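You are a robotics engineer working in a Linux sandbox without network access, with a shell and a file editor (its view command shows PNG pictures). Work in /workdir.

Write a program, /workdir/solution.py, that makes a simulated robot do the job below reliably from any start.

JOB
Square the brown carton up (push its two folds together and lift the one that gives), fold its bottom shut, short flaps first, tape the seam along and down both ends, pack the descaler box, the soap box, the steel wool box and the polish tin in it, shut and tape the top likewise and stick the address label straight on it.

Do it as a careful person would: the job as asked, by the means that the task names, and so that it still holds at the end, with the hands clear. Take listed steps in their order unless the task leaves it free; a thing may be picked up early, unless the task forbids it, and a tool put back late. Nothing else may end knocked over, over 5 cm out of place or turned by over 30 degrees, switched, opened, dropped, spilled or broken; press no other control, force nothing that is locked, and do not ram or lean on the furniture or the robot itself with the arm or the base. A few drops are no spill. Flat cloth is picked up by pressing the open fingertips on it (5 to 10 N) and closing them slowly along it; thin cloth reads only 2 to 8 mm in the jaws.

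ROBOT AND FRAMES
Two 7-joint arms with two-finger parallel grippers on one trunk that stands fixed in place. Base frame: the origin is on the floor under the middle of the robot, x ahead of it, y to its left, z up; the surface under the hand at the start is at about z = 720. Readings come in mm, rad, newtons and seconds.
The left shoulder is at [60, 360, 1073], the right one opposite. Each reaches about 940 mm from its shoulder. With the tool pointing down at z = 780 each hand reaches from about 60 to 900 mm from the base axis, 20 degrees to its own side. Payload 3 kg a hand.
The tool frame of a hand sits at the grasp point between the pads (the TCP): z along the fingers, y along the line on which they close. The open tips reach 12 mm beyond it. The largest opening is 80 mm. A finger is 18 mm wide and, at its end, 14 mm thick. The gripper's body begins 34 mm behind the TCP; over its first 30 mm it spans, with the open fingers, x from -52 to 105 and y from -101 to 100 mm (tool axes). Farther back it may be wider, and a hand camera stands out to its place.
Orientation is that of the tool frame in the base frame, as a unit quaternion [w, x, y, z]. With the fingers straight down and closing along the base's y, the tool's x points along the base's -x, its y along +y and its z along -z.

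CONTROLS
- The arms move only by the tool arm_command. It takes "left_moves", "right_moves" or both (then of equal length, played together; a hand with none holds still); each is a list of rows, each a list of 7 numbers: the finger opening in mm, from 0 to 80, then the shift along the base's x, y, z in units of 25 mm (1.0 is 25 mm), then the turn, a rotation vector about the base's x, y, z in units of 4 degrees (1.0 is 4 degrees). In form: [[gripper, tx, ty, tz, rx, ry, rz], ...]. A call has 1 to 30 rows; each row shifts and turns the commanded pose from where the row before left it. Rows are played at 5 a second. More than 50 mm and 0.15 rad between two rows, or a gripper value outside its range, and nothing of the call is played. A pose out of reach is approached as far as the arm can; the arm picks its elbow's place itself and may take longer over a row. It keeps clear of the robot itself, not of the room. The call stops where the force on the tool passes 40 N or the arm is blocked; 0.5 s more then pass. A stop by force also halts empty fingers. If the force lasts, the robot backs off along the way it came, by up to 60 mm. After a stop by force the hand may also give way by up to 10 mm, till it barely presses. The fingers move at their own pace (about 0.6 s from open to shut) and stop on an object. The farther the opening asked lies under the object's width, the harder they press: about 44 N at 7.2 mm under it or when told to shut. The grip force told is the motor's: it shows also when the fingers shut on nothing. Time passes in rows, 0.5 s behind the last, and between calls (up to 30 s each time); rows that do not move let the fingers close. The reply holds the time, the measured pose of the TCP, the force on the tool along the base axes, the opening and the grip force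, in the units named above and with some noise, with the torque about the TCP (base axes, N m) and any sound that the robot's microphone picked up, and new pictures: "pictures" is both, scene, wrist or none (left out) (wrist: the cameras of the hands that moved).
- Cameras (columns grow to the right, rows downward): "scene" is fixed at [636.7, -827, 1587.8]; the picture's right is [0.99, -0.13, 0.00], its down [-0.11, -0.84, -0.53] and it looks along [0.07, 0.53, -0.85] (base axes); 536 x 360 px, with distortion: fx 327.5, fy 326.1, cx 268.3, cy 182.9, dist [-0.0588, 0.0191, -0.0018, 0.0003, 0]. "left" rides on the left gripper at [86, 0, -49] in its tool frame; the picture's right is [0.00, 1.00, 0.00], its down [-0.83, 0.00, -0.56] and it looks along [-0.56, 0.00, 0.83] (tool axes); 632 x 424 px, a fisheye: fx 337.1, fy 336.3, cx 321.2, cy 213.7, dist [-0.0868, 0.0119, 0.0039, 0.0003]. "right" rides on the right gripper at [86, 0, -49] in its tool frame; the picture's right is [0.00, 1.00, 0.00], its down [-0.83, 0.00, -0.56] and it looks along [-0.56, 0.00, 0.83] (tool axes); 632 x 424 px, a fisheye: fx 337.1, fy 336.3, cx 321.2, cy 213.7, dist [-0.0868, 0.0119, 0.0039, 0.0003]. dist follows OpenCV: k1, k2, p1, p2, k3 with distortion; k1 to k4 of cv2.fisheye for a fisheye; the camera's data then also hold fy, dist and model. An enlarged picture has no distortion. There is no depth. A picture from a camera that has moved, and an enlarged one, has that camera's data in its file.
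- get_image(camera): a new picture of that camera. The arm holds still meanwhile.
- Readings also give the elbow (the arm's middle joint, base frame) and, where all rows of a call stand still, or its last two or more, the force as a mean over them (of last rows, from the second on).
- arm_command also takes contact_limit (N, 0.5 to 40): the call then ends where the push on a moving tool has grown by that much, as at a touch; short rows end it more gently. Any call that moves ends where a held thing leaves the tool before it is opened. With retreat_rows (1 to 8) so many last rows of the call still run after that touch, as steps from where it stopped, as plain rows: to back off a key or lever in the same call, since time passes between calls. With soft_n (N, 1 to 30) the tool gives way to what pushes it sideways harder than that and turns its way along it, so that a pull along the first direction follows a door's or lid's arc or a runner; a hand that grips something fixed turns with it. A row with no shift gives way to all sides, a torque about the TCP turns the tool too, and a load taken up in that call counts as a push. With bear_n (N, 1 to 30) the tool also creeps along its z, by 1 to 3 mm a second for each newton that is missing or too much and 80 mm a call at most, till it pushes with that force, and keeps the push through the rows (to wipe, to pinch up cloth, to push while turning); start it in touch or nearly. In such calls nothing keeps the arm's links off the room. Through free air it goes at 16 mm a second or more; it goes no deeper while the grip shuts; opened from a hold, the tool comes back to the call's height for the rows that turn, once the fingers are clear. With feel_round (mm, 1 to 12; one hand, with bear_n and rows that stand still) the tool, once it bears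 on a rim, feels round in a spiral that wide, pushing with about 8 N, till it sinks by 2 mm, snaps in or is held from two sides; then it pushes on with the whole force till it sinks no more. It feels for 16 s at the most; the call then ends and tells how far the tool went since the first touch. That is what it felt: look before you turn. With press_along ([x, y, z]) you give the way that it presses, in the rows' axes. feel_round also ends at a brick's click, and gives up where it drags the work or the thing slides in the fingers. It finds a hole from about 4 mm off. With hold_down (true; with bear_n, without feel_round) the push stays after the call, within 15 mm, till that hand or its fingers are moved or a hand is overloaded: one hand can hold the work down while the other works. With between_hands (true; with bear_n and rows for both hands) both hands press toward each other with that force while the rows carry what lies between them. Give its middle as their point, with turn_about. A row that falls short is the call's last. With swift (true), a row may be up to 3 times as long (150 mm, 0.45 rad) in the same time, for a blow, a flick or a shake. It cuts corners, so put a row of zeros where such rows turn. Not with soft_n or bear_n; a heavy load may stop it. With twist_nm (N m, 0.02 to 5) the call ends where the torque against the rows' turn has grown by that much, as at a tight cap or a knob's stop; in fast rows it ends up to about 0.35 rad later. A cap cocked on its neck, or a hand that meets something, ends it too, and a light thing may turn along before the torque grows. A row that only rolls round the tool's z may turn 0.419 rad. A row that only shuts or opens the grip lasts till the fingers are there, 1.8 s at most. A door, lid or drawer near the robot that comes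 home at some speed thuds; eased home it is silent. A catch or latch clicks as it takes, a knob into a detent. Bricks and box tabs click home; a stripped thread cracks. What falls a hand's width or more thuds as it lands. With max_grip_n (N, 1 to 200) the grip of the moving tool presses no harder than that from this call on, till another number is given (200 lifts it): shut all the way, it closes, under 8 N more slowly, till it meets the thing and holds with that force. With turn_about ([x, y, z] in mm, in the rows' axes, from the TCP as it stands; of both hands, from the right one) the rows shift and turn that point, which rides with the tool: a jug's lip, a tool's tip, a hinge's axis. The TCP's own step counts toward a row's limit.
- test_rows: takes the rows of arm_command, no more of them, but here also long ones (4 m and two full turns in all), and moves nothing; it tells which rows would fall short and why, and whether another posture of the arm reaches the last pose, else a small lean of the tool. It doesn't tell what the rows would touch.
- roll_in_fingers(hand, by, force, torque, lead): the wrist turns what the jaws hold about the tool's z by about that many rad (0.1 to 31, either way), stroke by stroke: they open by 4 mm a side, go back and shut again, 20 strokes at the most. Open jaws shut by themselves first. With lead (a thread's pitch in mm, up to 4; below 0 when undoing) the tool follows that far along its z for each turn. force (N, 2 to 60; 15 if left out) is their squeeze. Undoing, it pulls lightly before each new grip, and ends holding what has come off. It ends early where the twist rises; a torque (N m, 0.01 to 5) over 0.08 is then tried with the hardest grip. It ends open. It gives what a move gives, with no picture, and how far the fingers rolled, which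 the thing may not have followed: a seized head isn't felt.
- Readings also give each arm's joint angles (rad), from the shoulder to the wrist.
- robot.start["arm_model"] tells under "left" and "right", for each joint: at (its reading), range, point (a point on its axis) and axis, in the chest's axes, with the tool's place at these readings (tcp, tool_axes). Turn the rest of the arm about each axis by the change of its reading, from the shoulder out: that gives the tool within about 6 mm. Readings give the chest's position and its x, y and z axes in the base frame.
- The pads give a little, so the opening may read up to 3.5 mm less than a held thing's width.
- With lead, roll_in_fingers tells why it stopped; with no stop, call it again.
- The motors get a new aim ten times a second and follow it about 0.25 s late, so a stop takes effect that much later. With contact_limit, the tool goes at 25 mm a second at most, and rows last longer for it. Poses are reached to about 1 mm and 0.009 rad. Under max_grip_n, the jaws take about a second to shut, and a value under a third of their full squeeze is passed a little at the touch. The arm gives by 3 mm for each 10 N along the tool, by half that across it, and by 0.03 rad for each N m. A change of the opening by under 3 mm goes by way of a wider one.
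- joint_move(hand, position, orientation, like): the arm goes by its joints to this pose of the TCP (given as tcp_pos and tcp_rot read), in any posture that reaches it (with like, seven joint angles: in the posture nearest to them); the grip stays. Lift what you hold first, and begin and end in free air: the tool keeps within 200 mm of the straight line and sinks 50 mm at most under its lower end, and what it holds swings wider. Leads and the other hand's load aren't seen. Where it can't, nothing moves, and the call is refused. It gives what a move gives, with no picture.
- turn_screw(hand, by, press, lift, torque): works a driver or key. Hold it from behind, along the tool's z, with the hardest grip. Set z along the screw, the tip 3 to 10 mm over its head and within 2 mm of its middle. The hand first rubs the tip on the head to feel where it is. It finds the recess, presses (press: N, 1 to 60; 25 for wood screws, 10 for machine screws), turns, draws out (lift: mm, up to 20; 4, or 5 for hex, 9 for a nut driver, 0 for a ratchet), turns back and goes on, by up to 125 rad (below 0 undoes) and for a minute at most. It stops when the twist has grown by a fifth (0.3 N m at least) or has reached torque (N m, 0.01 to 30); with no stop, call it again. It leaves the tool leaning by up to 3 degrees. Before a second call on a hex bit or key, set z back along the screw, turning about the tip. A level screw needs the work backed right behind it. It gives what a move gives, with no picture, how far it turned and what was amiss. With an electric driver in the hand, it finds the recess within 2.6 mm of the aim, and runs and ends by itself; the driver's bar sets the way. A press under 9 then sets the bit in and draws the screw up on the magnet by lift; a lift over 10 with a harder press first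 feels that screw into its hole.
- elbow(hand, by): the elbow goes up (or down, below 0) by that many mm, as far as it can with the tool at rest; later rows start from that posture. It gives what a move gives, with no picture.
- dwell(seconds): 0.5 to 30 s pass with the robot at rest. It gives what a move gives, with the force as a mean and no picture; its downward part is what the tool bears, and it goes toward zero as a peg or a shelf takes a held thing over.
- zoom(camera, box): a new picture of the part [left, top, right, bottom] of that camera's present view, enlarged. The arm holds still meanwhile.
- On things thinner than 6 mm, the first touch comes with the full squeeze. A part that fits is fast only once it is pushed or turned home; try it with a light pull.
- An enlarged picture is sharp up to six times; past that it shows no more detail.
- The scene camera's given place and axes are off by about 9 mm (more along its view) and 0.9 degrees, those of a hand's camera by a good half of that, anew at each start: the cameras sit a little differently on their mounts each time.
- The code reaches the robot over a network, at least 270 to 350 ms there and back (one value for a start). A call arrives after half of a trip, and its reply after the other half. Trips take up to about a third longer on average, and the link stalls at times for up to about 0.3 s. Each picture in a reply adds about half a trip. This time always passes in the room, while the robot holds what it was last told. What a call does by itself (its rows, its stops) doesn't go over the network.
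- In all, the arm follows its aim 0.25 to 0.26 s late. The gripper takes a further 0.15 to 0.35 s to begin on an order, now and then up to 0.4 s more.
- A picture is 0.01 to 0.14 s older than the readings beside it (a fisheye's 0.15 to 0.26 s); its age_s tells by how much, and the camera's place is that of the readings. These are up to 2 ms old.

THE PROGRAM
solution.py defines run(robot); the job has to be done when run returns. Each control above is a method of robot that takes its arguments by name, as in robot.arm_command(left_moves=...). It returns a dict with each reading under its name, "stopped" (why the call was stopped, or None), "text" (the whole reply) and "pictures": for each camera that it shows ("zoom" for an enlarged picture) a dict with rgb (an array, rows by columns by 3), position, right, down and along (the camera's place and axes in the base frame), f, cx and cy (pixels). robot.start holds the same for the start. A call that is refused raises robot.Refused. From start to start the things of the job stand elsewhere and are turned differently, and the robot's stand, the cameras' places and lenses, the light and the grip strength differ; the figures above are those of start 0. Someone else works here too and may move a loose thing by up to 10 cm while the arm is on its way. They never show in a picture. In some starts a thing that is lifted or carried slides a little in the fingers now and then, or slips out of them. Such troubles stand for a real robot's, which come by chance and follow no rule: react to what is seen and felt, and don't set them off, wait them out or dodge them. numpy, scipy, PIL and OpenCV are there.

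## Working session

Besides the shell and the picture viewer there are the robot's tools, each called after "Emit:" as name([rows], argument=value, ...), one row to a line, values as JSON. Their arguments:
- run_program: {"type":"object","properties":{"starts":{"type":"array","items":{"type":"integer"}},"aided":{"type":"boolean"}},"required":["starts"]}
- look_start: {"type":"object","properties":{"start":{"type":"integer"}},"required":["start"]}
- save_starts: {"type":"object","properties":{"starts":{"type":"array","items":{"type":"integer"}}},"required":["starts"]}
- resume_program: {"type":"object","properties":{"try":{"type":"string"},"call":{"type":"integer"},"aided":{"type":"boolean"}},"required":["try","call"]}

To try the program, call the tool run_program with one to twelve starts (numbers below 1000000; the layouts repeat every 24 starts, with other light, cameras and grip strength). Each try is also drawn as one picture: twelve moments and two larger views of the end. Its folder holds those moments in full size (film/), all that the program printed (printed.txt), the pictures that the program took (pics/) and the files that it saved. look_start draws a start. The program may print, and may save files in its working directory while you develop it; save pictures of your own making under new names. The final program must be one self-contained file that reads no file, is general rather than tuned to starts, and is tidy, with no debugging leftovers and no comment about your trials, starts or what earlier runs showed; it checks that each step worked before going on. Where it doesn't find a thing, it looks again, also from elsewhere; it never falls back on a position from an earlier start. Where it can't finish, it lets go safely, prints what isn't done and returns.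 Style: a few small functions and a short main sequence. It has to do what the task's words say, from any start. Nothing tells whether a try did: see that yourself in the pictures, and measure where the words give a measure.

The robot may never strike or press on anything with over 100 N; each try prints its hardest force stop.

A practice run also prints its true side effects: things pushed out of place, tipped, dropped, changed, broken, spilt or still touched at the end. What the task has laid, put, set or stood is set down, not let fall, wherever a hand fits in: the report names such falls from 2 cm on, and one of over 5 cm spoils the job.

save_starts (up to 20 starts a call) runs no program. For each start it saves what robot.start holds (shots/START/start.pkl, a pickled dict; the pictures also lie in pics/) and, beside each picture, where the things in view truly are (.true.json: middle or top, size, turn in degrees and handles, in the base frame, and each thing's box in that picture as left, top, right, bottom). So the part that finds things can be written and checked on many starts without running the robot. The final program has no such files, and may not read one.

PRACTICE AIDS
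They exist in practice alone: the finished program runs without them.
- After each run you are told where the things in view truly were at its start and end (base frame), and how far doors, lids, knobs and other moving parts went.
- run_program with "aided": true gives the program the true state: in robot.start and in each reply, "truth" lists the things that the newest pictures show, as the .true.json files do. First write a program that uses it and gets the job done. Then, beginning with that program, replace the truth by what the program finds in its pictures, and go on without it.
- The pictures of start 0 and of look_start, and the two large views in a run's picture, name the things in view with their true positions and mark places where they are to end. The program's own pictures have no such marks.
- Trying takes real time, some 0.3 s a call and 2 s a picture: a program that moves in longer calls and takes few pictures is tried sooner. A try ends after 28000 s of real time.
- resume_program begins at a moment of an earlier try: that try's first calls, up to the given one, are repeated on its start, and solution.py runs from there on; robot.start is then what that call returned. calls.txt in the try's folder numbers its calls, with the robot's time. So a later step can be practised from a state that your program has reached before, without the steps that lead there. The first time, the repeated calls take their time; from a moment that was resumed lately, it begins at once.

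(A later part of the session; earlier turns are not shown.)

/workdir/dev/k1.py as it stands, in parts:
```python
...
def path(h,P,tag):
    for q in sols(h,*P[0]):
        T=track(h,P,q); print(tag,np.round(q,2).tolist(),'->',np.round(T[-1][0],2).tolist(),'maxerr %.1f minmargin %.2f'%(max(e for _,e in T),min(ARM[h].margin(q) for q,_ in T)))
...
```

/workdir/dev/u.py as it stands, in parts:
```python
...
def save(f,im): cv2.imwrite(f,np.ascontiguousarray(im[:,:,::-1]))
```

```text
start 317: the program ran to its end; ended at 1101 s after 452 calls; force stops 1, the hardest at 40 N; side effects: none; picture: runs/097_start317/film.png
truly, at the start (base frame, mm): brown carton middle [687.0, -231.0, 722.0], turned -81.0 degrees; descaler box middle [751.0, 84.0, 751.0], turned -14.0 degrees; brown carton inside top [643.0, -238.0, 808.0], turned -81.0 degrees; soap box middle [644.0, 111.0, 742.0], turned -14.0 degrees; steel wool box middle [728.0, -5.0, 747.0], turned -14.0 degrees; polish tin middle [622.0, 22.0, 741.0], turned -104.0 degrees; address label middle [869.0, 77.0, 795.0], turned -90.0 degrees; orange t-shirt middle [678.0, 365.0, 751.0]; grey board middle [686.0, 54.0, 723.0], turned -104.0 degrees; brown carton back bottom flap middle [622.0, -414.0, 732.0], turned to 0.0 degrees (shut 90.0, open 0.0); brown carton right bottom flap middle [632.0, -448.0, 725.0], turned to -0.0 degrees (shut 90.0, open 0.0); brown carton front bottom flap middle [594.0, -246.0, 722.0], turned to 0.0 degrees (shut 90.0, open 0.0); wash basket middle [800.0, 355.0, 762.0], turned -90.0 degrees; brown carton left bottom flap middle [592.0, -211.0, 729.0], turned to 0.0 degrees (shut 90.0, open 0.0); brown carton back wall middle [715.0, -399.0, 732.0], turned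 to 178.0 degrees (shut 90.0, open 0.0); brown carton right wall middle [720.0, -433.0, 725.0], turned to 2.0 degrees (shut 90.0, open 0.0)
truly, at the end (base frame, mm): brown carton middle [631.0, -230.0, 772.0], turned -3.0 degrees; descaler box middle [632.0, -288.0, 780.0], turned 86.0 degrees; brown carton inside top [626.0, -316.0, 728.0], turned -3.0 degrees; address label middle [606.0, -271.0, 825.0], turned -93.0 degrees; brown carton front top flap middle [628.0, -273.0, 823.0], turned to 90.1 degrees (shut 90.0, open 0.0); brown carton back top flap middle [630.0, -360.0, 823.0], turned to 89.9 degrees (shut 90.0, open 0.0); brown carton right top flap middle [708.0, -322.0, 819.0], turned to 89.9 degrees (shut 90.0, open 0.0); brown carton left top flap middle [551.0, -311.0, 817.0], turned to 93.4 degrees (shut 90.0, open 0.0); brown carton back wall middle [628.0, -403.0, 772.0], turned to 92.1 degrees (shut 90.0, open 0.0); brown carton left wall middle [508.0, -311.0, 772.0], turned to 87.9 degrees (shut 90.0, open 0.0); brown carton right wall middle [751.0, -323.0, 772.0], turned to 87.9 degrees (shut 90.0, open 0.0); brown carton front bottom flap middle [628.0, -273.0, 722.0], turned to 90.0 degrees (shut 90.0, open 0.0); orange t-shirt middle [678.0, 365.0, 751.0]; blue tape gun middle [710.0, -622.0, 749.0], turned 10.0 degrees
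truly, parts that move: brown carton back bottom flap turns from 90 (shut) to 0 (open) degrees: 0 at the start, -3 to 90.4 on the way, 90 at the end; brown carton right bottom flap turns from 90 (shut) to 0 (open) degrees: -0 at the start, -0 to 156.6 on the way, 89.7 at the end; brown carton front bottom flap turns from 90 (shut) to 0 (open) degrees: 0 at the start, 0 to 90.3 on the way, 90 at the end; brown carton left bottom flap turns from 90 (shut) to 0 (open) degrees: 0 at the start, 0 to 156.9 on the way, 89.7 at the end; brown carton back wall turns from 90 (shut) to 0 (open) degrees: 178 at the start, 47.2 to 178 on the way, 92.1 at the end; brown carton right wall turns from 90 (shut) to 0 (open) degrees: 2 at the start, 2 to 132.8 on the way, 87.9 at the end; brown carton left wall turns from 90 (shut) to 0 (open) degrees: 2 at the start, 2 to 132.8 on the way, 87.9 at the end; brown carton back top flap turns from 90 (shut) to 0 (open) degrees: 0 at the start, -7.5 to 90.3 on the way, 89.9 at the end

start 318: the program ran to its end; ended at 1114 s after 456 calls; force stops 0; side effects: none; picture: runs/097_start318/film.png
truly, at the start (base frame, mm): brown carton middle [747.0, -272.0, 722.0], turned -97.0 degrees; descaler box middle [701.0, -45.0, 751.0], turned -98.0 degrees; brown carton inside top [702.0, -267.0, 808.0], turned -97.0 degrees; soap box middle [717.0, 64.0, 742.0], turned -98.0 degrees; steel wool box middle [610.0, -31.0, 747.0], turned -98.0 degrees; polish tin middle [626.0, 78.0, 741.0], turned 172.0 degrees; address label middle [852.0, 66.0, 795.0], turned -94.0 degrees; grey board middle [664.0, 16.0, 723.0], turned 172.0 degrees; orange t-shirt middle [678.0, 315.0, 751.0]; label feeder middle [878.0, 64.0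, 757.0], turned -94.0 degrees; brown carton back bottom flap middle [634.0, -430.0, 732.0], turned to 0.0 degrees (shut 90.0, open 0.0); brown carton front bottom flap middle [654.0, -261.0, 722.0], turned to 0.0 degrees (shut 90.0, open 0.0); wash basket middle [800.0, 305.0, 762.0], turned -90.0 degrees; brown carton left bottom flap middle [662.0, -227.0, 729.0], turned to 0.0 degrees (shut 90.0, open 0.0); brown carton right bottom flap middle [633.0, -466.0, 725.0], turned to -0.0 degrees (shut 90.0, open 0.0); teal t-shirt middle [930.0, 302.0, 756.0]
truly, at the end (base frame, mm): brown carton middle [635.0, -228.0, 772.0], turned -1.0 degrees; descaler box middle [643.0, -280.0, 780.0], turned -92.0 degrees; soap box middle [639.0, -276.0, 739.0], turned -92.0 degrees; steel wool box middle [727.0, -287.0, 748.0], turned -91.0 degrees; polish tin middle [630.0, -359.0, 739.0], turned 20.0 degrees; address label middle [604.0, -273.0, 825.0], turned -91.0 degrees; brown carton front top flap middle [634.0, -271.0, 823.0], turned to 90.2 degrees (shut 90.0, open 0.0); brown carton back top flap middle [639.0, -358.0, 823.0], turned to 89.8 degrees (shut 90.0, open 0.0); brown carton right top flap middle [715.0, -318.0, 819.0], turned to 89.9 degrees (shut 90.0, open 0.0); brown carton left top flap middle [558.0, -312.0, 817.0], turned to 93.5 degrees (shut 90.0, open 0.0); brown carton back wall middle [638.0, -401.0, 772.0], turned to 92.1 degrees (shut 90.0, open 0.0); brown carton right wall middle [758.0, -317.0, 772.0], turned to 87.9 degrees (shut 90.0, open 0.0); brown carton left wall middle [515.0, -312.0, 772.0], turned to 87.9 degrees (shut 90.0, open 0.0); brown carton front bottom flap middle [634.0, -271.0, 722.0], turned to 90.0 degrees (shut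 90.0, open 0.0); brown carton back bottom flap middle [639.0, -358.0, 722.0], turned to 90.0 degrees (shut 90.0, open 0.0); brown carton left bottom flap middle [558.0, -312.0, 725.0], turned to 89.7 degrees (shut 90.0, open 0.0)
truly, parts that move: brown carton back bottom flap turns from 90 (shut) to 0 (open) degrees: 0 at the start, -3.1 to 90.3 on the way, 90 at the end; brown carton front bottom flap turns from 90 (shut) to 0 (open) degrees: 0 at the start, 0 to 90.4 on the way, 90 at the end; brown carton left bottom flap turns from 90 (shut) to 0 (open) degrees: 0 at the start, 0 to 156.3 on the way, 89.7 at the end; brown carton right bottom flap turns from 90 (shut) to 0 (open) degrees: -0 at the start, -0 to 155.9 on the way, 89.7 at the end; brown carton back wall turns from 90 (shut) to 0 (open) degrees: 178 at the start, 46.8 to 178 on the way, 92.1 at the end; brown carton left wall turns from 90 (shut) to 0 (open) degrees: 2 at the start, 2 to 133.2 on the way, 87.9 at the end; brown carton back top flap turns from 90 (shut) to 0 (open) degrees: 0 at the start, -6.6 to 90.3 on the way, 89.8 at the end; brown carton front top flap turns from 90 (shut) to 0 (open) degrees: 0 at the start, -3 to 90.4 on the way, 90.2 at the end

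start 320: the program ran to its end; ended at 1040 s after 427 calls; force stops 0; side effects: none; picture: runs/097_start320/film.png
truly, at the start (base frame, mm): brown carton middle [684.0, -276.0, 722.0], turned -67.0 degrees; descaler box middle [734.0, 75.0, 751.0], turned -5.0 degrees; brown carton inside top [643.0, -294.0, 808.0], turned -67.0 degrees; soap box middle [625.0, 84.0, 742.0], turned -5.0 degrees; steel wool box middle [727.0, -17.0, 747.0], turned -5.0 degrees; polish tin middle [617.0, -8.0, 741.0], turned -95.0 degrees; address label middle [864.0, 68.0, 795.0], turned -89.0 degrees; grey board middle [676.0, 34.0, 723.0], turned -95.0 degrees; orange t-shirt middle [678.0, 315.0, 751.0]; brown carton front bottom flap middle [597.0, -313.0, 722.0], turned to 0.0 degrees (shut 90.0, open 0.0); brown carton left bottom flap middle [587.0, -279.0, 729.0], turned to 0.0 degrees (shut 90.0, open 0.0); brown carton back bottom flap middle [664.0, -469.0, 732.0], turned to 0.0 degrees (shut 90.0, open 0.0); wash basket middle [800.0, 305.0, 762.0], turned -90.0 degrees; label feeder middle [890.0, 68.0, 757.0], turned -89.0 degrees; brown carton left wall middle [670.0, -244.0, 729.0], turned to 2.0 degrees (shut 90.0, open 0.0); brown carton back wall middle [750.0, -432.0, 732.0], turned to 178.0 degrees (shut 90.0, open 0.0)
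truly, at the end (base frame, mm): brown carton middle [623.0, -227.0, 772.0], turned -2.0 degrees; descaler box middle [631.0, -286.0, 780.0], turned 87.0 degrees; soap box middle [628.0, -277.0, 739.0], turned 88.0 degrees; steel wool box middle [714.0, -284.0, 748.0], turned 89.0 degrees; polish tin middle [619.0, -359.0, 739.0], turned 170.0 degrees; address label middle [593.0, -270.0, 825.0], turned -92.0 degrees; brown carton front top flap middle [621.0, -270.0, 823.0], turned to 89.9 degrees (shut 90.0, open 0.0); brown carton back top flap middle [624.0, -358.0, 823.0], turned to 89.7 degrees (shut 90.0, open 0.0); brown carton right top flap middle [701.0, -318.0, 819.0], turned to 89.7 degrees (shut 90.0, open 0.0); brown carton left top flap middle [544.0, -310.0, 817.0], turned to 92.7 degrees (shut 90.0, open 0.0); brown carton back wall middle [622.0, -401.0, 772.0], turned to 91.9 degrees (shut 90.0, open 0.0); brown carton left wall middle [501.0, -310.0, 772.0], turned to 88.1 degrees (shut 90.0, open 0.0); brown carton right wall middle [744.0, -319.0, 772.0], turned to 88.1 degrees (shut 90.0, open 0.0); brown carton front bottom flap middle [621.0, -270.0, 722.0], turned to 90.0 degrees (shut 90.0, open 0.0); brown carton back bottom flap middle [624.0, -358.0, 722.0], turned to 90.0 degrees (shut 90.0, open 0.0); brown carton left bottom flap middle [544.0, -310.0, 725.0], turned to 89.7 degrees (shut 90.0, open 0.0)
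truly, parts that move: brown carton front bottom flap turns from 90 (shut) to 0 (open) degrees: 0 at the start, 0 to 90.4 on the way, 90 at the end; brown carton left bottom flap turns from 90 (shut) to 0 (open) degrees: 0 at the start, 0 to 154.1 on the way, 89.7 at the end; brown carton back bottom flap turns from 90 (shut) to 0 (open) degrees: 0 at the start, -3 to 90.1 on the way, 90 at the end; brown carton left wall turns from 90 (shut) to 0 (open) degrees: 2 at the start, 2 to 132.8 on the way, 88.1 at the end; brown carton back wall turns from 90 (shut) to 0 (open) degrees: 178 at the start, 47.2 to 178 on the way, 91.9 at the end; brown carton left top flap turns from 90 (shut) to 0 (open) degrees: 0 at the start, 0 to 154.3 on the way, 92.7 at the end; brown carton front top flap turns from 90 (shut) to 0 (open) degrees: 0 at the start, -1.3 to 90.4 on the way, 89.9 at the end; brown carton back top flap turns from 90 (shut) to 0 (open) degrees: 0 at the start, -6.2 to 90.3 on the way, 89.7 at the end

start 322: the program ran to its end; ended at 1080 s after 428 calls; force stops 0; side effects: none; picture: runs/097_start322/film.png
truly, at the start (base frame, mm): brown carton middle [761.0, -216.0, 722.0], turned -95.0 degrees; descaler box middle [753.0, 75.0, 751.0], turned 0.0 degrees; brown carton inside top [717.0, -213.0, 808.0], turned -95.0 degrees; soap box middle [643.0, 76.0, 742.0], turned 0.0 degrees; steel wool box middle [753.0, -17.0, 747.0], turned 0.0 degrees; polish tin middle [643.0, -16.0, 741.0], turned -90.0 degrees; address label middle [873.0, 31.0, 795.0], turned -83.0 degrees; brown carton back bottom flap middle [653.0, -378.0, 732.0], turned to 0.0 degrees (shut 90.0, open 0.0); brown carton right bottom flap middle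 [654.0, -413.0, 725.0], turned to -0.0 degrees (shut 90.0, open 0.0); orange t-shirt middle [678.0, 315.0, 751.0]; brown carton front bottom flap middle [668.0, -209.0, 722.0], turned to 0.0 degrees (shut 90.0, open 0.0); grey board middle [698.0, 30.0, 723.0], turned -90.0 degrees; brown carton left bottom flap middle [675.0, -174.0, 729.0], turned to 0.0 degrees (shut 90.0, open 0.0); brown carton back wall middle [747.0, -386.0, 732.0], turned to 178.0 degrees (shut 90.0, open 0.0); brown carton right wall middle [744.0, -421.0, 725.0], turned to 2.0 degrees (shut 90.0, open 0.0); wash basket middle [800.0, 305.0, 762.0], turned -90.0 degrees
truly, at the end (base frame, mm): brown carton middle [641.0, -229.0, 772.0], turned -4.0 degrees; descaler box middle [641.0, -286.0, 780.0], turned 86.0 degrees; address label middle [611.0, -269.0, 825.0], turned -94.0 degrees; brown carton front top flap middle [638.0, -272.0, 823.0], turned to 90.2 degrees (shut 90.0, open 0.0); brown carton back top flap middle [637.0, -359.0, 823.0], turned to 89.8 degrees (shut 90.0, open 0.0); brown carton right top flap middle [716.0, -322.0, 819.0], turned to 89.9 degrees (shut 90.0, open 0.0); brown carton left top flap middle [559.0, -309.0, 817.0], turned to 92.7 degrees (shut 90.0, open 0.0); brown carton back wall middle [634.0, -402.0, 772.0], turned to 91.8 degrees (shut 90.0, open 0.0); brown carton left wall middle [516.0, -307.0, 772.0], turned to 88.2 degrees (shut 90.0, open 0.0); brown carton right wall middle [759.0, -324.0, 772.0], turned to 88.2 degrees (shut 90.0, open 0.0); brown carton front bottom flap middle [638.0, -272.0, 722.0], turned to 90.0 degrees (shut 90.0, open 0.0); orange t-shirt middle [678.0, 315.0, 751.0]; grey board middle [698.0, 30.0, 723.0], turned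 -90.0 degrees
truly, parts that move: brown carton back bottom flap turns from 90 (shut) to 0 (open) degrees: 0 at the start, -3.1 to 90.4 on the way, 90 at the end; brown carton right bottom flap turns from 90 (shut) to 0 (open) degrees: -0 at the start, -0.2 to 156.9 on the way, 89.7 at the end; brown carton front bottom flap turns from 90 (shut) to 0 (open) degrees: 0 at the start, 0 to 90.4 on the way, 90 at the end; brown carton left bottom flap turns from 90 (shut) to 0 (open) degrees: 0 at the start, 0 to 157.7 on the way, 89.7 at the end; brown carton back wall turns from 90 (shut) to 0 (open) degrees: 178 at the start, 47.3 to 178 on the way, 91.8 at the end; brown carton right wall turns from 90 (shut) to 0 (open) degrees: 2 at the start, 2 to 132.7 on the way, 88.2 at the end; brown carton back top flap turns from 90 (shut) to 0 (open) degrees: 0 at the start, -5.3 to 90.3 on the way, 89.8 at the end; brown carton left wall turns from 90 (shut) to 0 (open) degrees: 2 at the start, 2 to 132.7 on the way, 88.2 at the end

start 323: the program ran to its end; ended at 1017 s after 412 calls; force stops 0; side effects: none; picture: runs/097_start323/film.png
truly, at the start (base frame, mm): brown carton middle [716.0, -372.0, 722.0], turned -108.0 degrees; descaler box middle [741.0, -46.0, 751.0], turned 12.0 degrees; brown carton inside top [674.0, -358.0, 808.0], turned -108.0 degrees; soap box middle [633.0, -69.0, 742.0], turned 12.0 degrees; steel wool box middle [760.0, -137.0, 747.0], turned 12.0 degrees; polish tin middle [652.0, -159.0, 741.0], turned -78.0 degrees; address label middle [893.0, -43.0, 795.0], turned -113.0 degrees; brown carton back bottom flap middle [574.0, -504.0, 732.0], turned to 0.0 degrees (shut 90.0, open 0.0); orange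 t-shirt middle [678.0, 215.0, 751.0]; brown carton front bottom flap middle [627.0, -343.0, 722.0], turned to 0.0 degrees (shut 90.0, open 0.0); brown carton right bottom flap middle [567.0, -539.0, 725.0], turned to -0.0 degrees (shut 90.0, open 0.0); brown carton left bottom flap middle [641.0, -310.0, 729.0], turned to 0.0 degrees (shut 90.0, open 0.0); wash basket middle [800.0, 205.0, 762.0], turned -90.0 degrees; brown carton back wall middle [663.0, -533.0, 732.0], turned to 178.0 degrees (shut 90.0, open 0.0); brown carton right wall middle [653.0, -567.0, 725.0], turned to 2.0 degrees (shut 90.0, open 0.0); brown carton left wall middle [727.0, -338.0, 729.0], turned to 2.0 degrees (shut 90.0, open 0.0)
truly, at the end (base frame, mm): brown carton middle [630.0, -235.0, 772.0], turned -1.0 degrees; descaler box middle [635.0, -292.0, 780.0], turned 89.0 degrees; brown carton inside top [629.0, -322.0, 728.0], turned -1.0 degrees; soap box middle [635.0, -287.0, 739.0], turned 90.0 degrees; steel wool box middle [720.0, -295.0, 748.0], turned 90.0 degrees; polish tin middle [628.0, -366.0, 739.0], turned -140.0 degrees; address label middle [601.0, -279.0, 825.0], turned -91.0 degrees; brown carton front top flap middle [630.0, -278.0, 823.0], turned to 90.2 degrees (shut 90.0, open 0.0); brown carton back top flap middle [634.0, -365.0, 823.0], turned to 89.9 degrees (shut 90.0, open 0.0); brown carton left top flap middle [553.0, -319.0, 819.0], turned to 90.1 degrees (shut 90.0, open 0.0); brown carton right top flap middle [710.0, -325.0, 819.0], turned to 89.9 degrees (shut 90.0, open 0.0); brown carton back wall middle [633.0, -409.0, 772.0], turned to 92.1 degrees (shut 90.0, open 0.0); brown carton left wall middle [510.0, -320.0, 772.0], turned to 87.9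 degrees (shut 90.0, open 0.0); brown carton right wall middle [754.0, -324.0, 772.0], turned to 87.9 degrees (shut 90.0, open 0.0); brown carton front bottom flap middle [630.0, -278.0, 722.0], turned to 90.0 degrees (shut 90.0, open 0.0); brown carton back bottom flap middle [634.0, -365.0, 722.0], turned to 90.0 degrees (shut 90.0, open 0.0)
truly, parts that move: brown carton back bottom flap turns from 90 (shut) to 0 (open) degrees: 0 at the start, -3.1 to 90.3 on the way, 90 at the end; brown carton front bottom flap turns from 90 (shut) to 0 (open) degrees: 0 at the start, 0 to 90.4 on the way, 90 at the end; brown carton right bottom flap turns from 90 (shut) to 0 (open) degrees: -0 at the start, -0 to 157.3 on the way, 89.7 at the end; brown carton left bottom flap turns from 90 (shut) to 0 (open) degrees: 0 at the start, 0 to 156.2 on the way, 89.7 at the end; brown carton back wall turns from 90 (shut) to 0 (open) degrees: 178 at the start, 46.4 to 178 on the way, 92.1 at the end; brown carton right wall turns from 90 (shut) to 0 (open) degrees: 2 at the start, 2 to 133.6 on the way, 87.9 at the end; brown carton left wall turns from 90 (shut) to 0 (open) degrees: 2 at the start, 2 to 133.6 on the way, 87.9 at the end; brown carton left top flap turns from 90 (shut) to 0 (open) degrees: 0 at the start, 0 to 157 on the way, 90.1 at the end

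start 324: the program ran to its end; ended at 1015 s after 400 calls; force stops 0; side effects: none; picture: runs/097_start324/film.png
truly, at the start (base frame, mm): brown carton middle [709.0, -298.0, 722.0], turned -89.0 degrees; descaler box middle [634.0, -58.0, 751.0], turned -170.0 degrees; brown carton inside top [665.0, -299.0, 808.0], turned -89.0 degrees; soap box middle [743.0, -40.0, 742.0], turned -170.0 degrees; steel wool box middle [619.0, 32.0, 747.0], turned -170.0 degrees; polish tin middle [727.0, 51.0, 741.0], turned 100.0 degrees; address label middle [872.0, 68.0, 795.0], turned -108.0 degrees; brown carton left bottom flap middle [619.0, -265.0, 729.0], turned to 0.0 degrees (shut 90.0, open 0.0); brown carton front bottom flap middle [615.0, -300.0, 722.0], turned to 0.0 degrees (shut 90.0, open 0.0); grey board middle [681.0, -5.0, 723.0], turned 100.0 degrees; brown carton back bottom flap middle [618.0, -470.0, 732.0], turned to 0.0 degrees (shut 90.0, open 0.0); brown carton left wall middle [709.0, -263.0, 729.0], turned to 2.0 degrees (shut 90.0, open 0.0); brown carton right bottom flap middle [623.0, -505.0, 725.0], turned to -0.0 degrees (shut 90.0, open 0.0); orange t-shirt middle [678.0, 315.0, 751.0]; brown carton back wall middle [712.0, -468.0, 732.0], turned to 178.0 degrees (shut 90.0, open 0.0)
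truly, at the end (base frame, mm): brown carton middle [641.0, -231.0, 772.0], turned -2.0 degrees; descaler box middle [646.0, -284.0, 780.0], turned -92.0 degrees; soap box middle [646.0, -276.0, 739.0], turned -92.0 degrees; steel wool box middle [732.0, -286.0, 748.0], turned -92.0 degrees; polish tin middle [639.0, -360.0, 739.0], turned 8.0 degrees; address label middle [611.0, -273.0, 825.0], turned -91.0 degrees; brown carton front top flap middle [639.0, -274.0, 823.0], turned to 90.2 degrees (shut 90.0, open 0.0); brown carton back top flap middle [641.0, -361.0, 823.0], turned to 89.8 degrees (shut 90.0, open 0.0); brown carton right top flap middle [719.0, -322.0, 819.0], turned to 89.9 degrees (shut 90.0, open 0.0); brown carton left top flap middle [561.0, -313.0, 816.0], turned to 93.6 degrees (shut 90.0, open 0.0); brown carton back wall middle [640.0, -404.0, 772.0], turned to 92.0 degrees (shut 90.0, open 0.0); brown carton left wall middle [518.0, -313.0, 772.0], turned to 88.0 degrees (shut 90.0, open 0.0); brown carton right wall middle [762.0, -322.0, 772.0], turned to 88.0 degrees (shut 90.0, open 0.0); brown carton front bottom flap middle [639.0, -274.0, 722.0], turned to 90.0 degrees (shut 90.0, open 0.0); brown carton left bottom flap middle [562.0, -313.0, 725.0], turned to 89.7 degrees (shut 90.0, open 0.0); brown carton back bottom flap middle [641.0, -361.0, 722.0], turned to 90.0 degrees (shut 90.0, open 0.0)
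truly, parts that move: brown carton left bottom flap turns from 90 (shut) to 0 (open) degrees: 0 at the start, 0 to 157 on the way, 89.7 at the end; brown carton front bottom flap turns from 90 (shut) to 0 (open) degrees: 0 at the start, 0 to 90.4 on the way, 90 at the end; brown carton back bottom flap turns from 90 (shut) to 0 (open) degrees: 0 at the start, -3.1 to 90.4 on the way, 90 at the end; brown carton left wall turns from 90 (shut) to 0 (open) degrees: 2 at the start, 2 to 132.7 on the way, 88 at the end; brown carton right bottom flap turns from 90 (shut) to 0 (open) degrees: -0 at the start, -0 to 155.8 on the way, 89.7 at the end; brown carton back wall turns from 90 (shut) to 0 (open) degrees: 178 at the start, 47.3 to 178 on the way, 92 at the end; brown carton right wall turns from 90 (shut) to 0 (open) degrees: 2 at the start, 2 to 132.7 on the way, 88 at the end; brown carton left top flap turns from 90 (shut) to 0 (open) degrees: 0 at the start, 0 to 155.2 on the way, 93.6 at the end

start 329: the program ran to its end; ended at 1067 s after 430 calls; force stops 0; side effects: none; picture: runs/097_start329/film.png
truly, at the start (base frame, mm): brown carton middle [762.0, -387.0, 722.0], turned -116.0 degrees; descaler box middle [772.0, -13.0, 751.0], turned -2.0 degrees; brown carton inside top [722.0, -368.0, 808.0], turned -116.0 degrees; soap box middle [662.0, -8.0, 742.0], turned -2.0 degrees; steel wool box middle [768.0, -105.0, 747.0], turned -2.0 degrees; polish tin middle [659.0, -100.0, 741.0], turned -92.0 degrees; address label middle [902.0, -50.0, 795.0], turned -100.0 degrees; grey board middle [715.0, -55.0, 723.0], turned -92.0 degrees; orange t-shirt middle [678.0, 215.0, 751.0]; wash basket middle [800.0, 205.0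, 762.0], turned -90.0 degrees; label feeder middle [927.0, -54.0, 757.0], turned -100.0 degrees; brown carton back bottom flap middle [603.0, -499.0, 732.0], turned to 0.0 degrees (shut 90.0, open 0.0); brown carton front bottom flap middle [677.0, -346.0, 722.0], turned to 0.0 degrees (shut 90.0, open 0.0); brown carton left bottom flap middle [696.0, -316.0, 729.0], turned to 0.0 degrees (shut 90.0, open 0.0); brown carton right bottom flap middle [592.0, -532.0, 725.0], turned to -0.0 degrees (shut 90.0, open 0.0); teal t-shirt middle [930.0, 202.0, 756.0]
truly, at the end (base frame, mm): brown carton middle [629.0, -228.0, 772.0], turned -1.0 degrees; descaler box middle [637.0, -284.0, 780.0], turned 89.0 degrees; soap box middle [635.0, -278.0, 739.0], turned 88.0 degrees; steel wool box middle [721.0, -285.0, 748.0], turned 90.0 degrees; polish tin middle [628.0, -359.0, 739.0], turned 176.0 degrees; address label middle [596.0, -272.0, 825.0], turned -91.0 degrees; brown carton front top flap middle [628.0, -272.0, 823.0], turned to 89.9 degrees (shut 90.0, open 0.0); brown carton back top flap middle [633.0, -359.0, 823.0], turned to 89.8 degrees (shut 90.0, open 0.0); brown carton right top flap middle [709.0, -318.0, 819.0], turned to 89.7 degrees (shut 90.0, open 0.0); brown carton left top flap middle [552.0, -312.0, 817.0], turned to 93.4 degrees (shut 90.0, open 0.0); brown carton back wall middle [632.0, -402.0, 772.0], turned to 92.2 degrees (shut 90.0, open 0.0); brown carton left wall middle [509.0, -313.0, 772.0], turned to 87.8 degrees (shut 90.0, open 0.0); brown carton right wall middle [752.0, -318.0, 772.0], turned to 87.8 degrees (shut 90.0, open 0.0); brown carton front bottom flap middle [628.0, -272.0, 722.0], turned to 90.0 degrees (shut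 90.0, open 0.0); brown carton back bottom flap middle [633.0, -359.0, 722.0], turned to 90.0 degrees (shut 90.0, open 0.0); brown carton left bottom flap middle [552.0, -312.0, 725.0], turned to 89.7 degrees (shut 90.0, open 0.0)
truly, parts that move: brown carton back bottom flap turns from 90 (shut) to 0 (open) degrees: 0 at the start, -3 to 90.1 on the way, 90 at the end; brown carton front bottom flap turns from 90 (shut) to 0 (open) degrees: 0 at the start, 0 to 90.4 on the way, 90 at the end; brown carton left bottom flap turns from 90 (shut) to 0 (open) degrees: 0 at the start, 0 to 154.7 on the way, 89.7 at the end; brown carton right bottom flap turns from 90 (shut) to 0 (open) degrees: -0 at the start, -0.2 to 155.4 on the way, 89.7 at the end; brown carton left wall turns from 90 (shut) to 0 (open) degrees: 2 at the start, 2 to 132.5 on the way, 87.8 at the end; brown carton back wall turns from 90 (shut) to 0 (open) degrees: 178 at the start, 47.5 to 178 on the way, 92.2 at the end; brown carton right wall turns from 90 (shut) to 0 (open) degrees: 2 at the start, 2 to 132.5 on the way, 87.8 at the end; brown carton back top flap turns from 90 (shut) to 0 (open) degrees: 0 at the start, -6.2 to 90.3 on the way, 89.8 at the end

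start 330: the program ran to its end; ended at 1032 s after 420 calls; force stops 0; side effects: none; picture: runs/097_start330/film.png
truly, at the start (base frame, mm): brown carton middle [717.0, -335.0, 722.0], turned -82.0 degrees; descaler box middle [712.0, 7.0, 751.0], turned -10.0 degrees; brown carton inside top [673.0, -341.0, 808.0], turned -82.0 degrees; soap box middle [604.0, 26.0, 742.0], turned -10.0 degrees; steel wool box middle [697.0, -84.0, 747.0], turned -10.0 degrees; polish tin middle [588.0, -65.0, 741.0], turned -100.0 degrees; address label middle [847.0, -78.0, 795.0], turned -79.0 degrees; brown carton left bottom flap middle [623.0, -313.0, 729.0], turned to 0.0 degrees (shut 90.0, open 0.0); brown carton front bottom flap middle [625.0, -349.0, 722.0], turned to 0.0 degrees (shut 90.0, open 0.0); grey board middle [650.0, -28.0, 723.0], turned -100.0 degrees; brown carton back bottom flap middle [649.0, -517.0, 732.0], turned to 0.0 degrees (shut 90.0, open 0.0); brown carton left wall middle [712.0, -300.0, 729.0], turned to 2.0 degrees (shut 90.0, open 0.0); orange t-shirt middle [678.0, 265.0, 751.0]; brown carton back wall middle [742.0, -503.0, 732.0], turned to 178.0 degrees (shut 90.0, open 0.0); brown carton left top flap middle [801.0, -287.0, 729.0], turned to 0.0 degrees (shut 90.0, open 0.0); brown carton front top flap middle [810.0, -321.0, 722.0], turned to 0.0 degrees (shut 90.0, open 0.0)
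truly, at the end (base frame, mm): brown carton middle [637.0, -230.0, 772.0], turned -4.0 degrees; descaler box middle [637.0, -288.0, 780.0], turned 86.0 degrees; soap box middle [637.0, -280.0, 739.0], turned 85.0 degrees; steel wool box middle [725.0, -292.0, 748.0], turned 86.0 degrees; polish tin middle [629.0, -361.0, 739.0], turned 166.0 degrees; address label middle [609.0, -271.0, 825.0], turned -94.0 degrees; brown carton front top flap middle [634.0, -273.0, 823.0], turned to 90.2 degrees (shut 90.0, open 0.0); brown carton back top flap middle [633.0, -360.0, 823.0], turned to 89.8 degrees (shut 90.0, open 0.0); brown carton right top flap middle [712.0, -324.0, 819.0], turned to 89.9 degrees (shut 90.0, open 0.0); brown carton left top flap middle [555.0, -309.0, 817.0], turned to 93.3 degrees (shut 90.0, open 0.0); brown carton back wall middle [630.0, -403.0, 772.0], turned to 92.3 degrees (shut 90.0, open 0.0); brown carton left wall middle [512.0, -307.0, 772.0], turned to 87.7 degrees (shut 90.0, open 0.0); brown carton right wall middle [755.0, -326.0, 772.0], turned to 87.7 degrees (shut 90.0, open 0.0); brown carton front bottom flap middle [634.0, -273.0, 722.0], turned to 90.0 degrees (shut 90.0, open 0.0); brown carton left bottom flap middle [555.0, -309.0, 725.0], turned to 89.7 degrees (shut 90.0, open 0.0); brown carton back bottom flap middle [633.0, -360.0, 722.0], turned to 90.0 degrees (shut 90.0, open 0.0)
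truly, parts that move: brown carton left bottom flap turns from 90 (shut) to 0 (open) degrees: 0 at the start, 0 to 155.5 on the way, 89.7 at the end; brown carton front bottom flap turns from 90 (shut) to 0 (open) degrees: 0 at the start, 0 to 90.4 on the way, 90 at the end; brown carton back bottom flap turns from 90 (shut) to 0 (open) degrees: 0 at the start, -3.1 to 90.4 on the way, 90 at the end; brown carton left wall turns from 90 (shut) to 0 (open) degrees: 2 at the start, 2 to 132.7 on the way, 87.7 at the end; brown carton back wall turns from 90 (shut) to 0 (open) degrees: 178 at the start, 47.3 to 178 on the way, 92.3 at the end; brown carton left top flap turns from 90 (shut) to 0 (open) degrees: 0 at the start, 0 to 155.8 on the way, 93.3 at the end; brown carton front top flap turns from 90 (shut) to 0 (open) degrees: 0 at the start, -0.1 to 90.4 on the way, 90.2 at the end; brown carton back top flap turns from 90 (shut) to 0 (open) degrees: 0 at the start, -7.8 to 90.3 on the way, 89.8 at the end

start 332: the program ran to its end; ended at 1040 s after 419 calls; force stops 0; side effects: none; picture: runs/097_start332/film.png
truly, at the start (base frame, mm): brown carton middle [708.0, -240.0, 722.0], turned -100.0 degrees; descaler box middle [735.0, 70.0, 751.0], turned 0.0 degrees; brown carton inside top [665.0, -232.0, 808.0], turned -100.0 degrees; soap box middle [625.0, 70.0, 742.0], turned 0.0 degrees; steel wool box middle [735.0, -22.0, 747.0], turned 0.0 degrees; polish tin middle [625.0, -22.0, 741.0], turned -90.0 degrees; address label middle [884.0, 25.0, 795.0], turned -90.0 degrees; orange t-shirt middle [678.0, 315.0, 751.0]; brown carton back bottom flap middle [587.0, -391.0, 732.0], turned to 0.0 degrees (shut 90.0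, open 0.0); brown carton front bottom flap middle [616.0, -224.0, 722.0], turned to 0.0 degrees (shut 90.0, open 0.0); brown carton left bottom flap middle [626.0, -190.0, 729.0], turned to 0.0 degrees (shut 90.0, open 0.0); grey board middle [680.0, 25.0, 723.0], turned -90.0 degrees; brown carton right bottom flap middle [584.0, -426.0, 725.0], turned to -0.0 degrees (shut 90.0, open 0.0); wash basket middle [800.0, 305.0, 762.0], turned -90.0 degrees; brown carton back wall middle [679.0, -407.0, 732.0], turned to 178.0 degrees (shut 90.0, open 0.0); brown carton left wall middle [715.0, -205.0, 729.0], turned to 2.0 degrees (shut 90.0, open 0.0)
truly, at the end (base frame, mm): brown carton middle [632.0, -234.0, 772.0], turned -1.0 degrees; descaler box middle [636.0, -290.0, 780.0], turned 88.0 degrees; soap box middle [635.0, -287.0, 739.0], turned 89.0 degrees; steel wool box middle [722.0, -290.0, 748.0], turned 89.0 degrees; polish tin middle [631.0, -367.0, 739.0], turned 178.0 degrees; address label middle [600.0, -278.0, 825.0], turned -91.0 degrees; brown carton front top flap middle [631.0, -278.0, 823.0], turned to 90.2 degrees (shut 90.0, open 0.0); brown carton back top flap middle [636.0, -365.0, 823.0], turned to 89.9 degrees (shut 90.0, open 0.0); brown carton right top flap middle [712.0, -324.0, 819.0], turned to 89.9 degrees (shut 90.0, open 0.0); brown carton left top flap middle [555.0, -318.0, 817.0], turned to 92.6 degrees (shut 90.0, open 0.0); brown carton back wall middle [635.0, -408.0, 772.0], turned to 92.2 degrees (shut 90.0, open 0.0); brown carton left wall middle [512.0, -319.0, 772.0], turned to 87.8 degrees (shut 90.0, open 0.0); brown carton right wall middle [755.0, -324.0, 772.0], turned to 87.8 degrees (shut 90.0, open 0.0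); brown carton front bottom flap middle [631.0, -278.0, 722.0], turned to 90.0 degrees (shut 90.0, open 0.0); brown carton back bottom flap middle [636.0, -365.0, 722.0], turned to 90.0 degrees (shut 90.0, open 0.0); brown carton left bottom flap middle [555.0, -318.0, 725.0], turned to 89.7 degrees (shut 90.0, open 0.0)
truly, parts that move: brown carton back bottom flap turns from 90 (shut) to 0 (open) degrees: 0 at the start, -3.1 to 90.3 on the way, 90 at the end; brown carton front bottom flap turns from 90 (shut) to 0 (open) degrees: 0 at the start, 0 to 90.4 on the way, 90 at the end; brown carton left bottom flap turns from 90 (shut) to 0 (open) degrees: 0 at the start, 0 to 155.9 on the way, 89.7 at the end; brown carton right bottom flap turns from 90 (shut) to 0 (open) degrees: -0 at the start, -0.9 to 155.1 on the way, 89.7 at the end; brown carton back wall turns from 90 (shut) to 0 (open) degrees: 178 at the start, 46.8 to 178 on the way, 92.2 at the end; brown carton left wall turns from 90 (shut) to 0 (open) degrees: 2 at the start, 2 to 133.2 on the way, 87.8 at the end; brown carton right wall turns from 90 (shut) to 0 (open) degrees: 2 at the start, 2 to 133.2 on the way, 87.8 at the end; brown carton back top flap turns from 90 (shut) to 0 (open) degrees: 0 at the start, -7.6 to 90.3 on the way, 89.9 at the end
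```

```bash
cd /workdir; python3 - <<'E'
import glob
from PIL import Image, ImageDraw
R=sorted(glob.glob('runs/097_*')); W,H=420,282
M=Image.new('RGB',(W*4,H*3))
for i,r in enumerate(R):
    p=sorted(glob.glob(r+'/pics/*.png'))[-1]
    im=Image.open(p).convert('RGB').resize((W,H)); ImageDraw.Draw(im).text((4,4),r[-3:],fill='red'); M.paste(im,(i%4*W,i//4*H))
M.save('view/w097.png')
E
cat runs/097_*/printed.txt; cmp solution.py dev/final_v3.py && echo same
```

```text
same
```

View /workdir/view/w097.png

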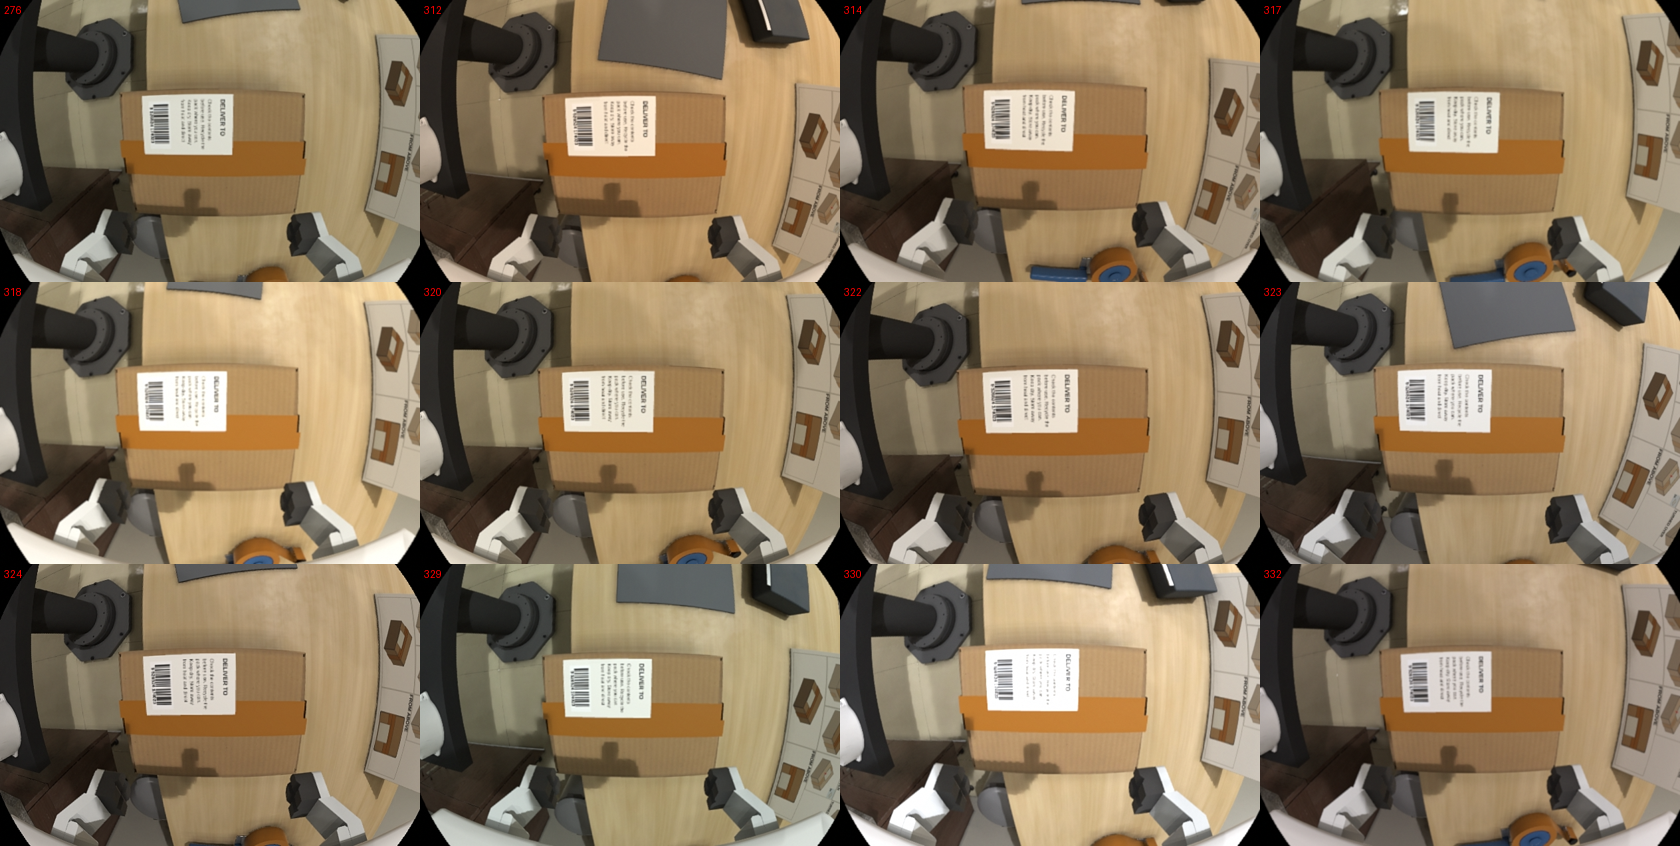

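```bash
cd /workdir; timeout 60 python3 - <<'E'
import glob,os,cv2,numpy as np
from PIL import Image, ImageDraw
W,H=270,181
def P(s): return sorted(glob.glob(f'runs/097_start{s}/pics/*_right.png'))
rows=[[p for p in P(276) if 205<=int(os.path.basename(p)[:3])<=285][:12]]
for s in (317,322): rows.append(P(s)[-18:-6])
M=Image.new('RGB',(W*6,H*6))
for j,r in enumerate(rows):
    for i,p in enumerate(r):
        im=Image.open(p).convert('RGB').resize((W,H)); ImageDraw.Draw(im).text((4,4),p[14:17]+' '+os.path.basename(p)[:3],fill='red'); M.paste(im,(i%6*W,(2*j+i//6)*H))
M.save('view/w097b.png')
E
```

```text
(no output)
```

View /workdir/view/w097b.png

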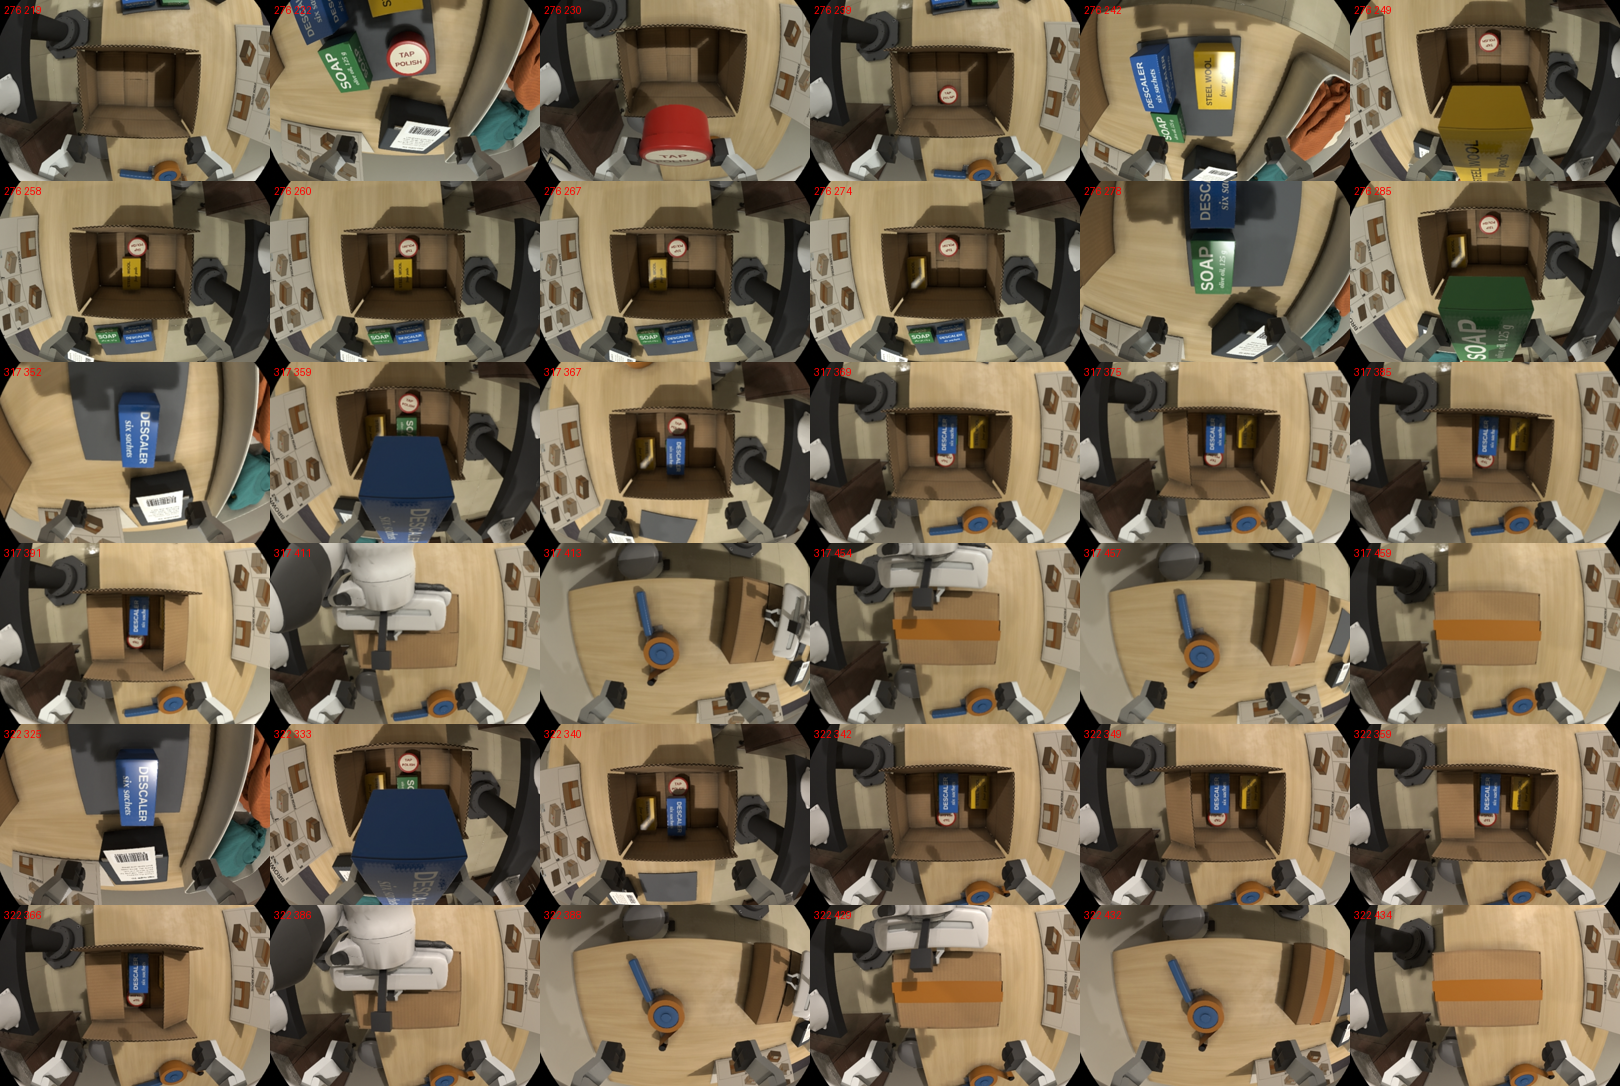

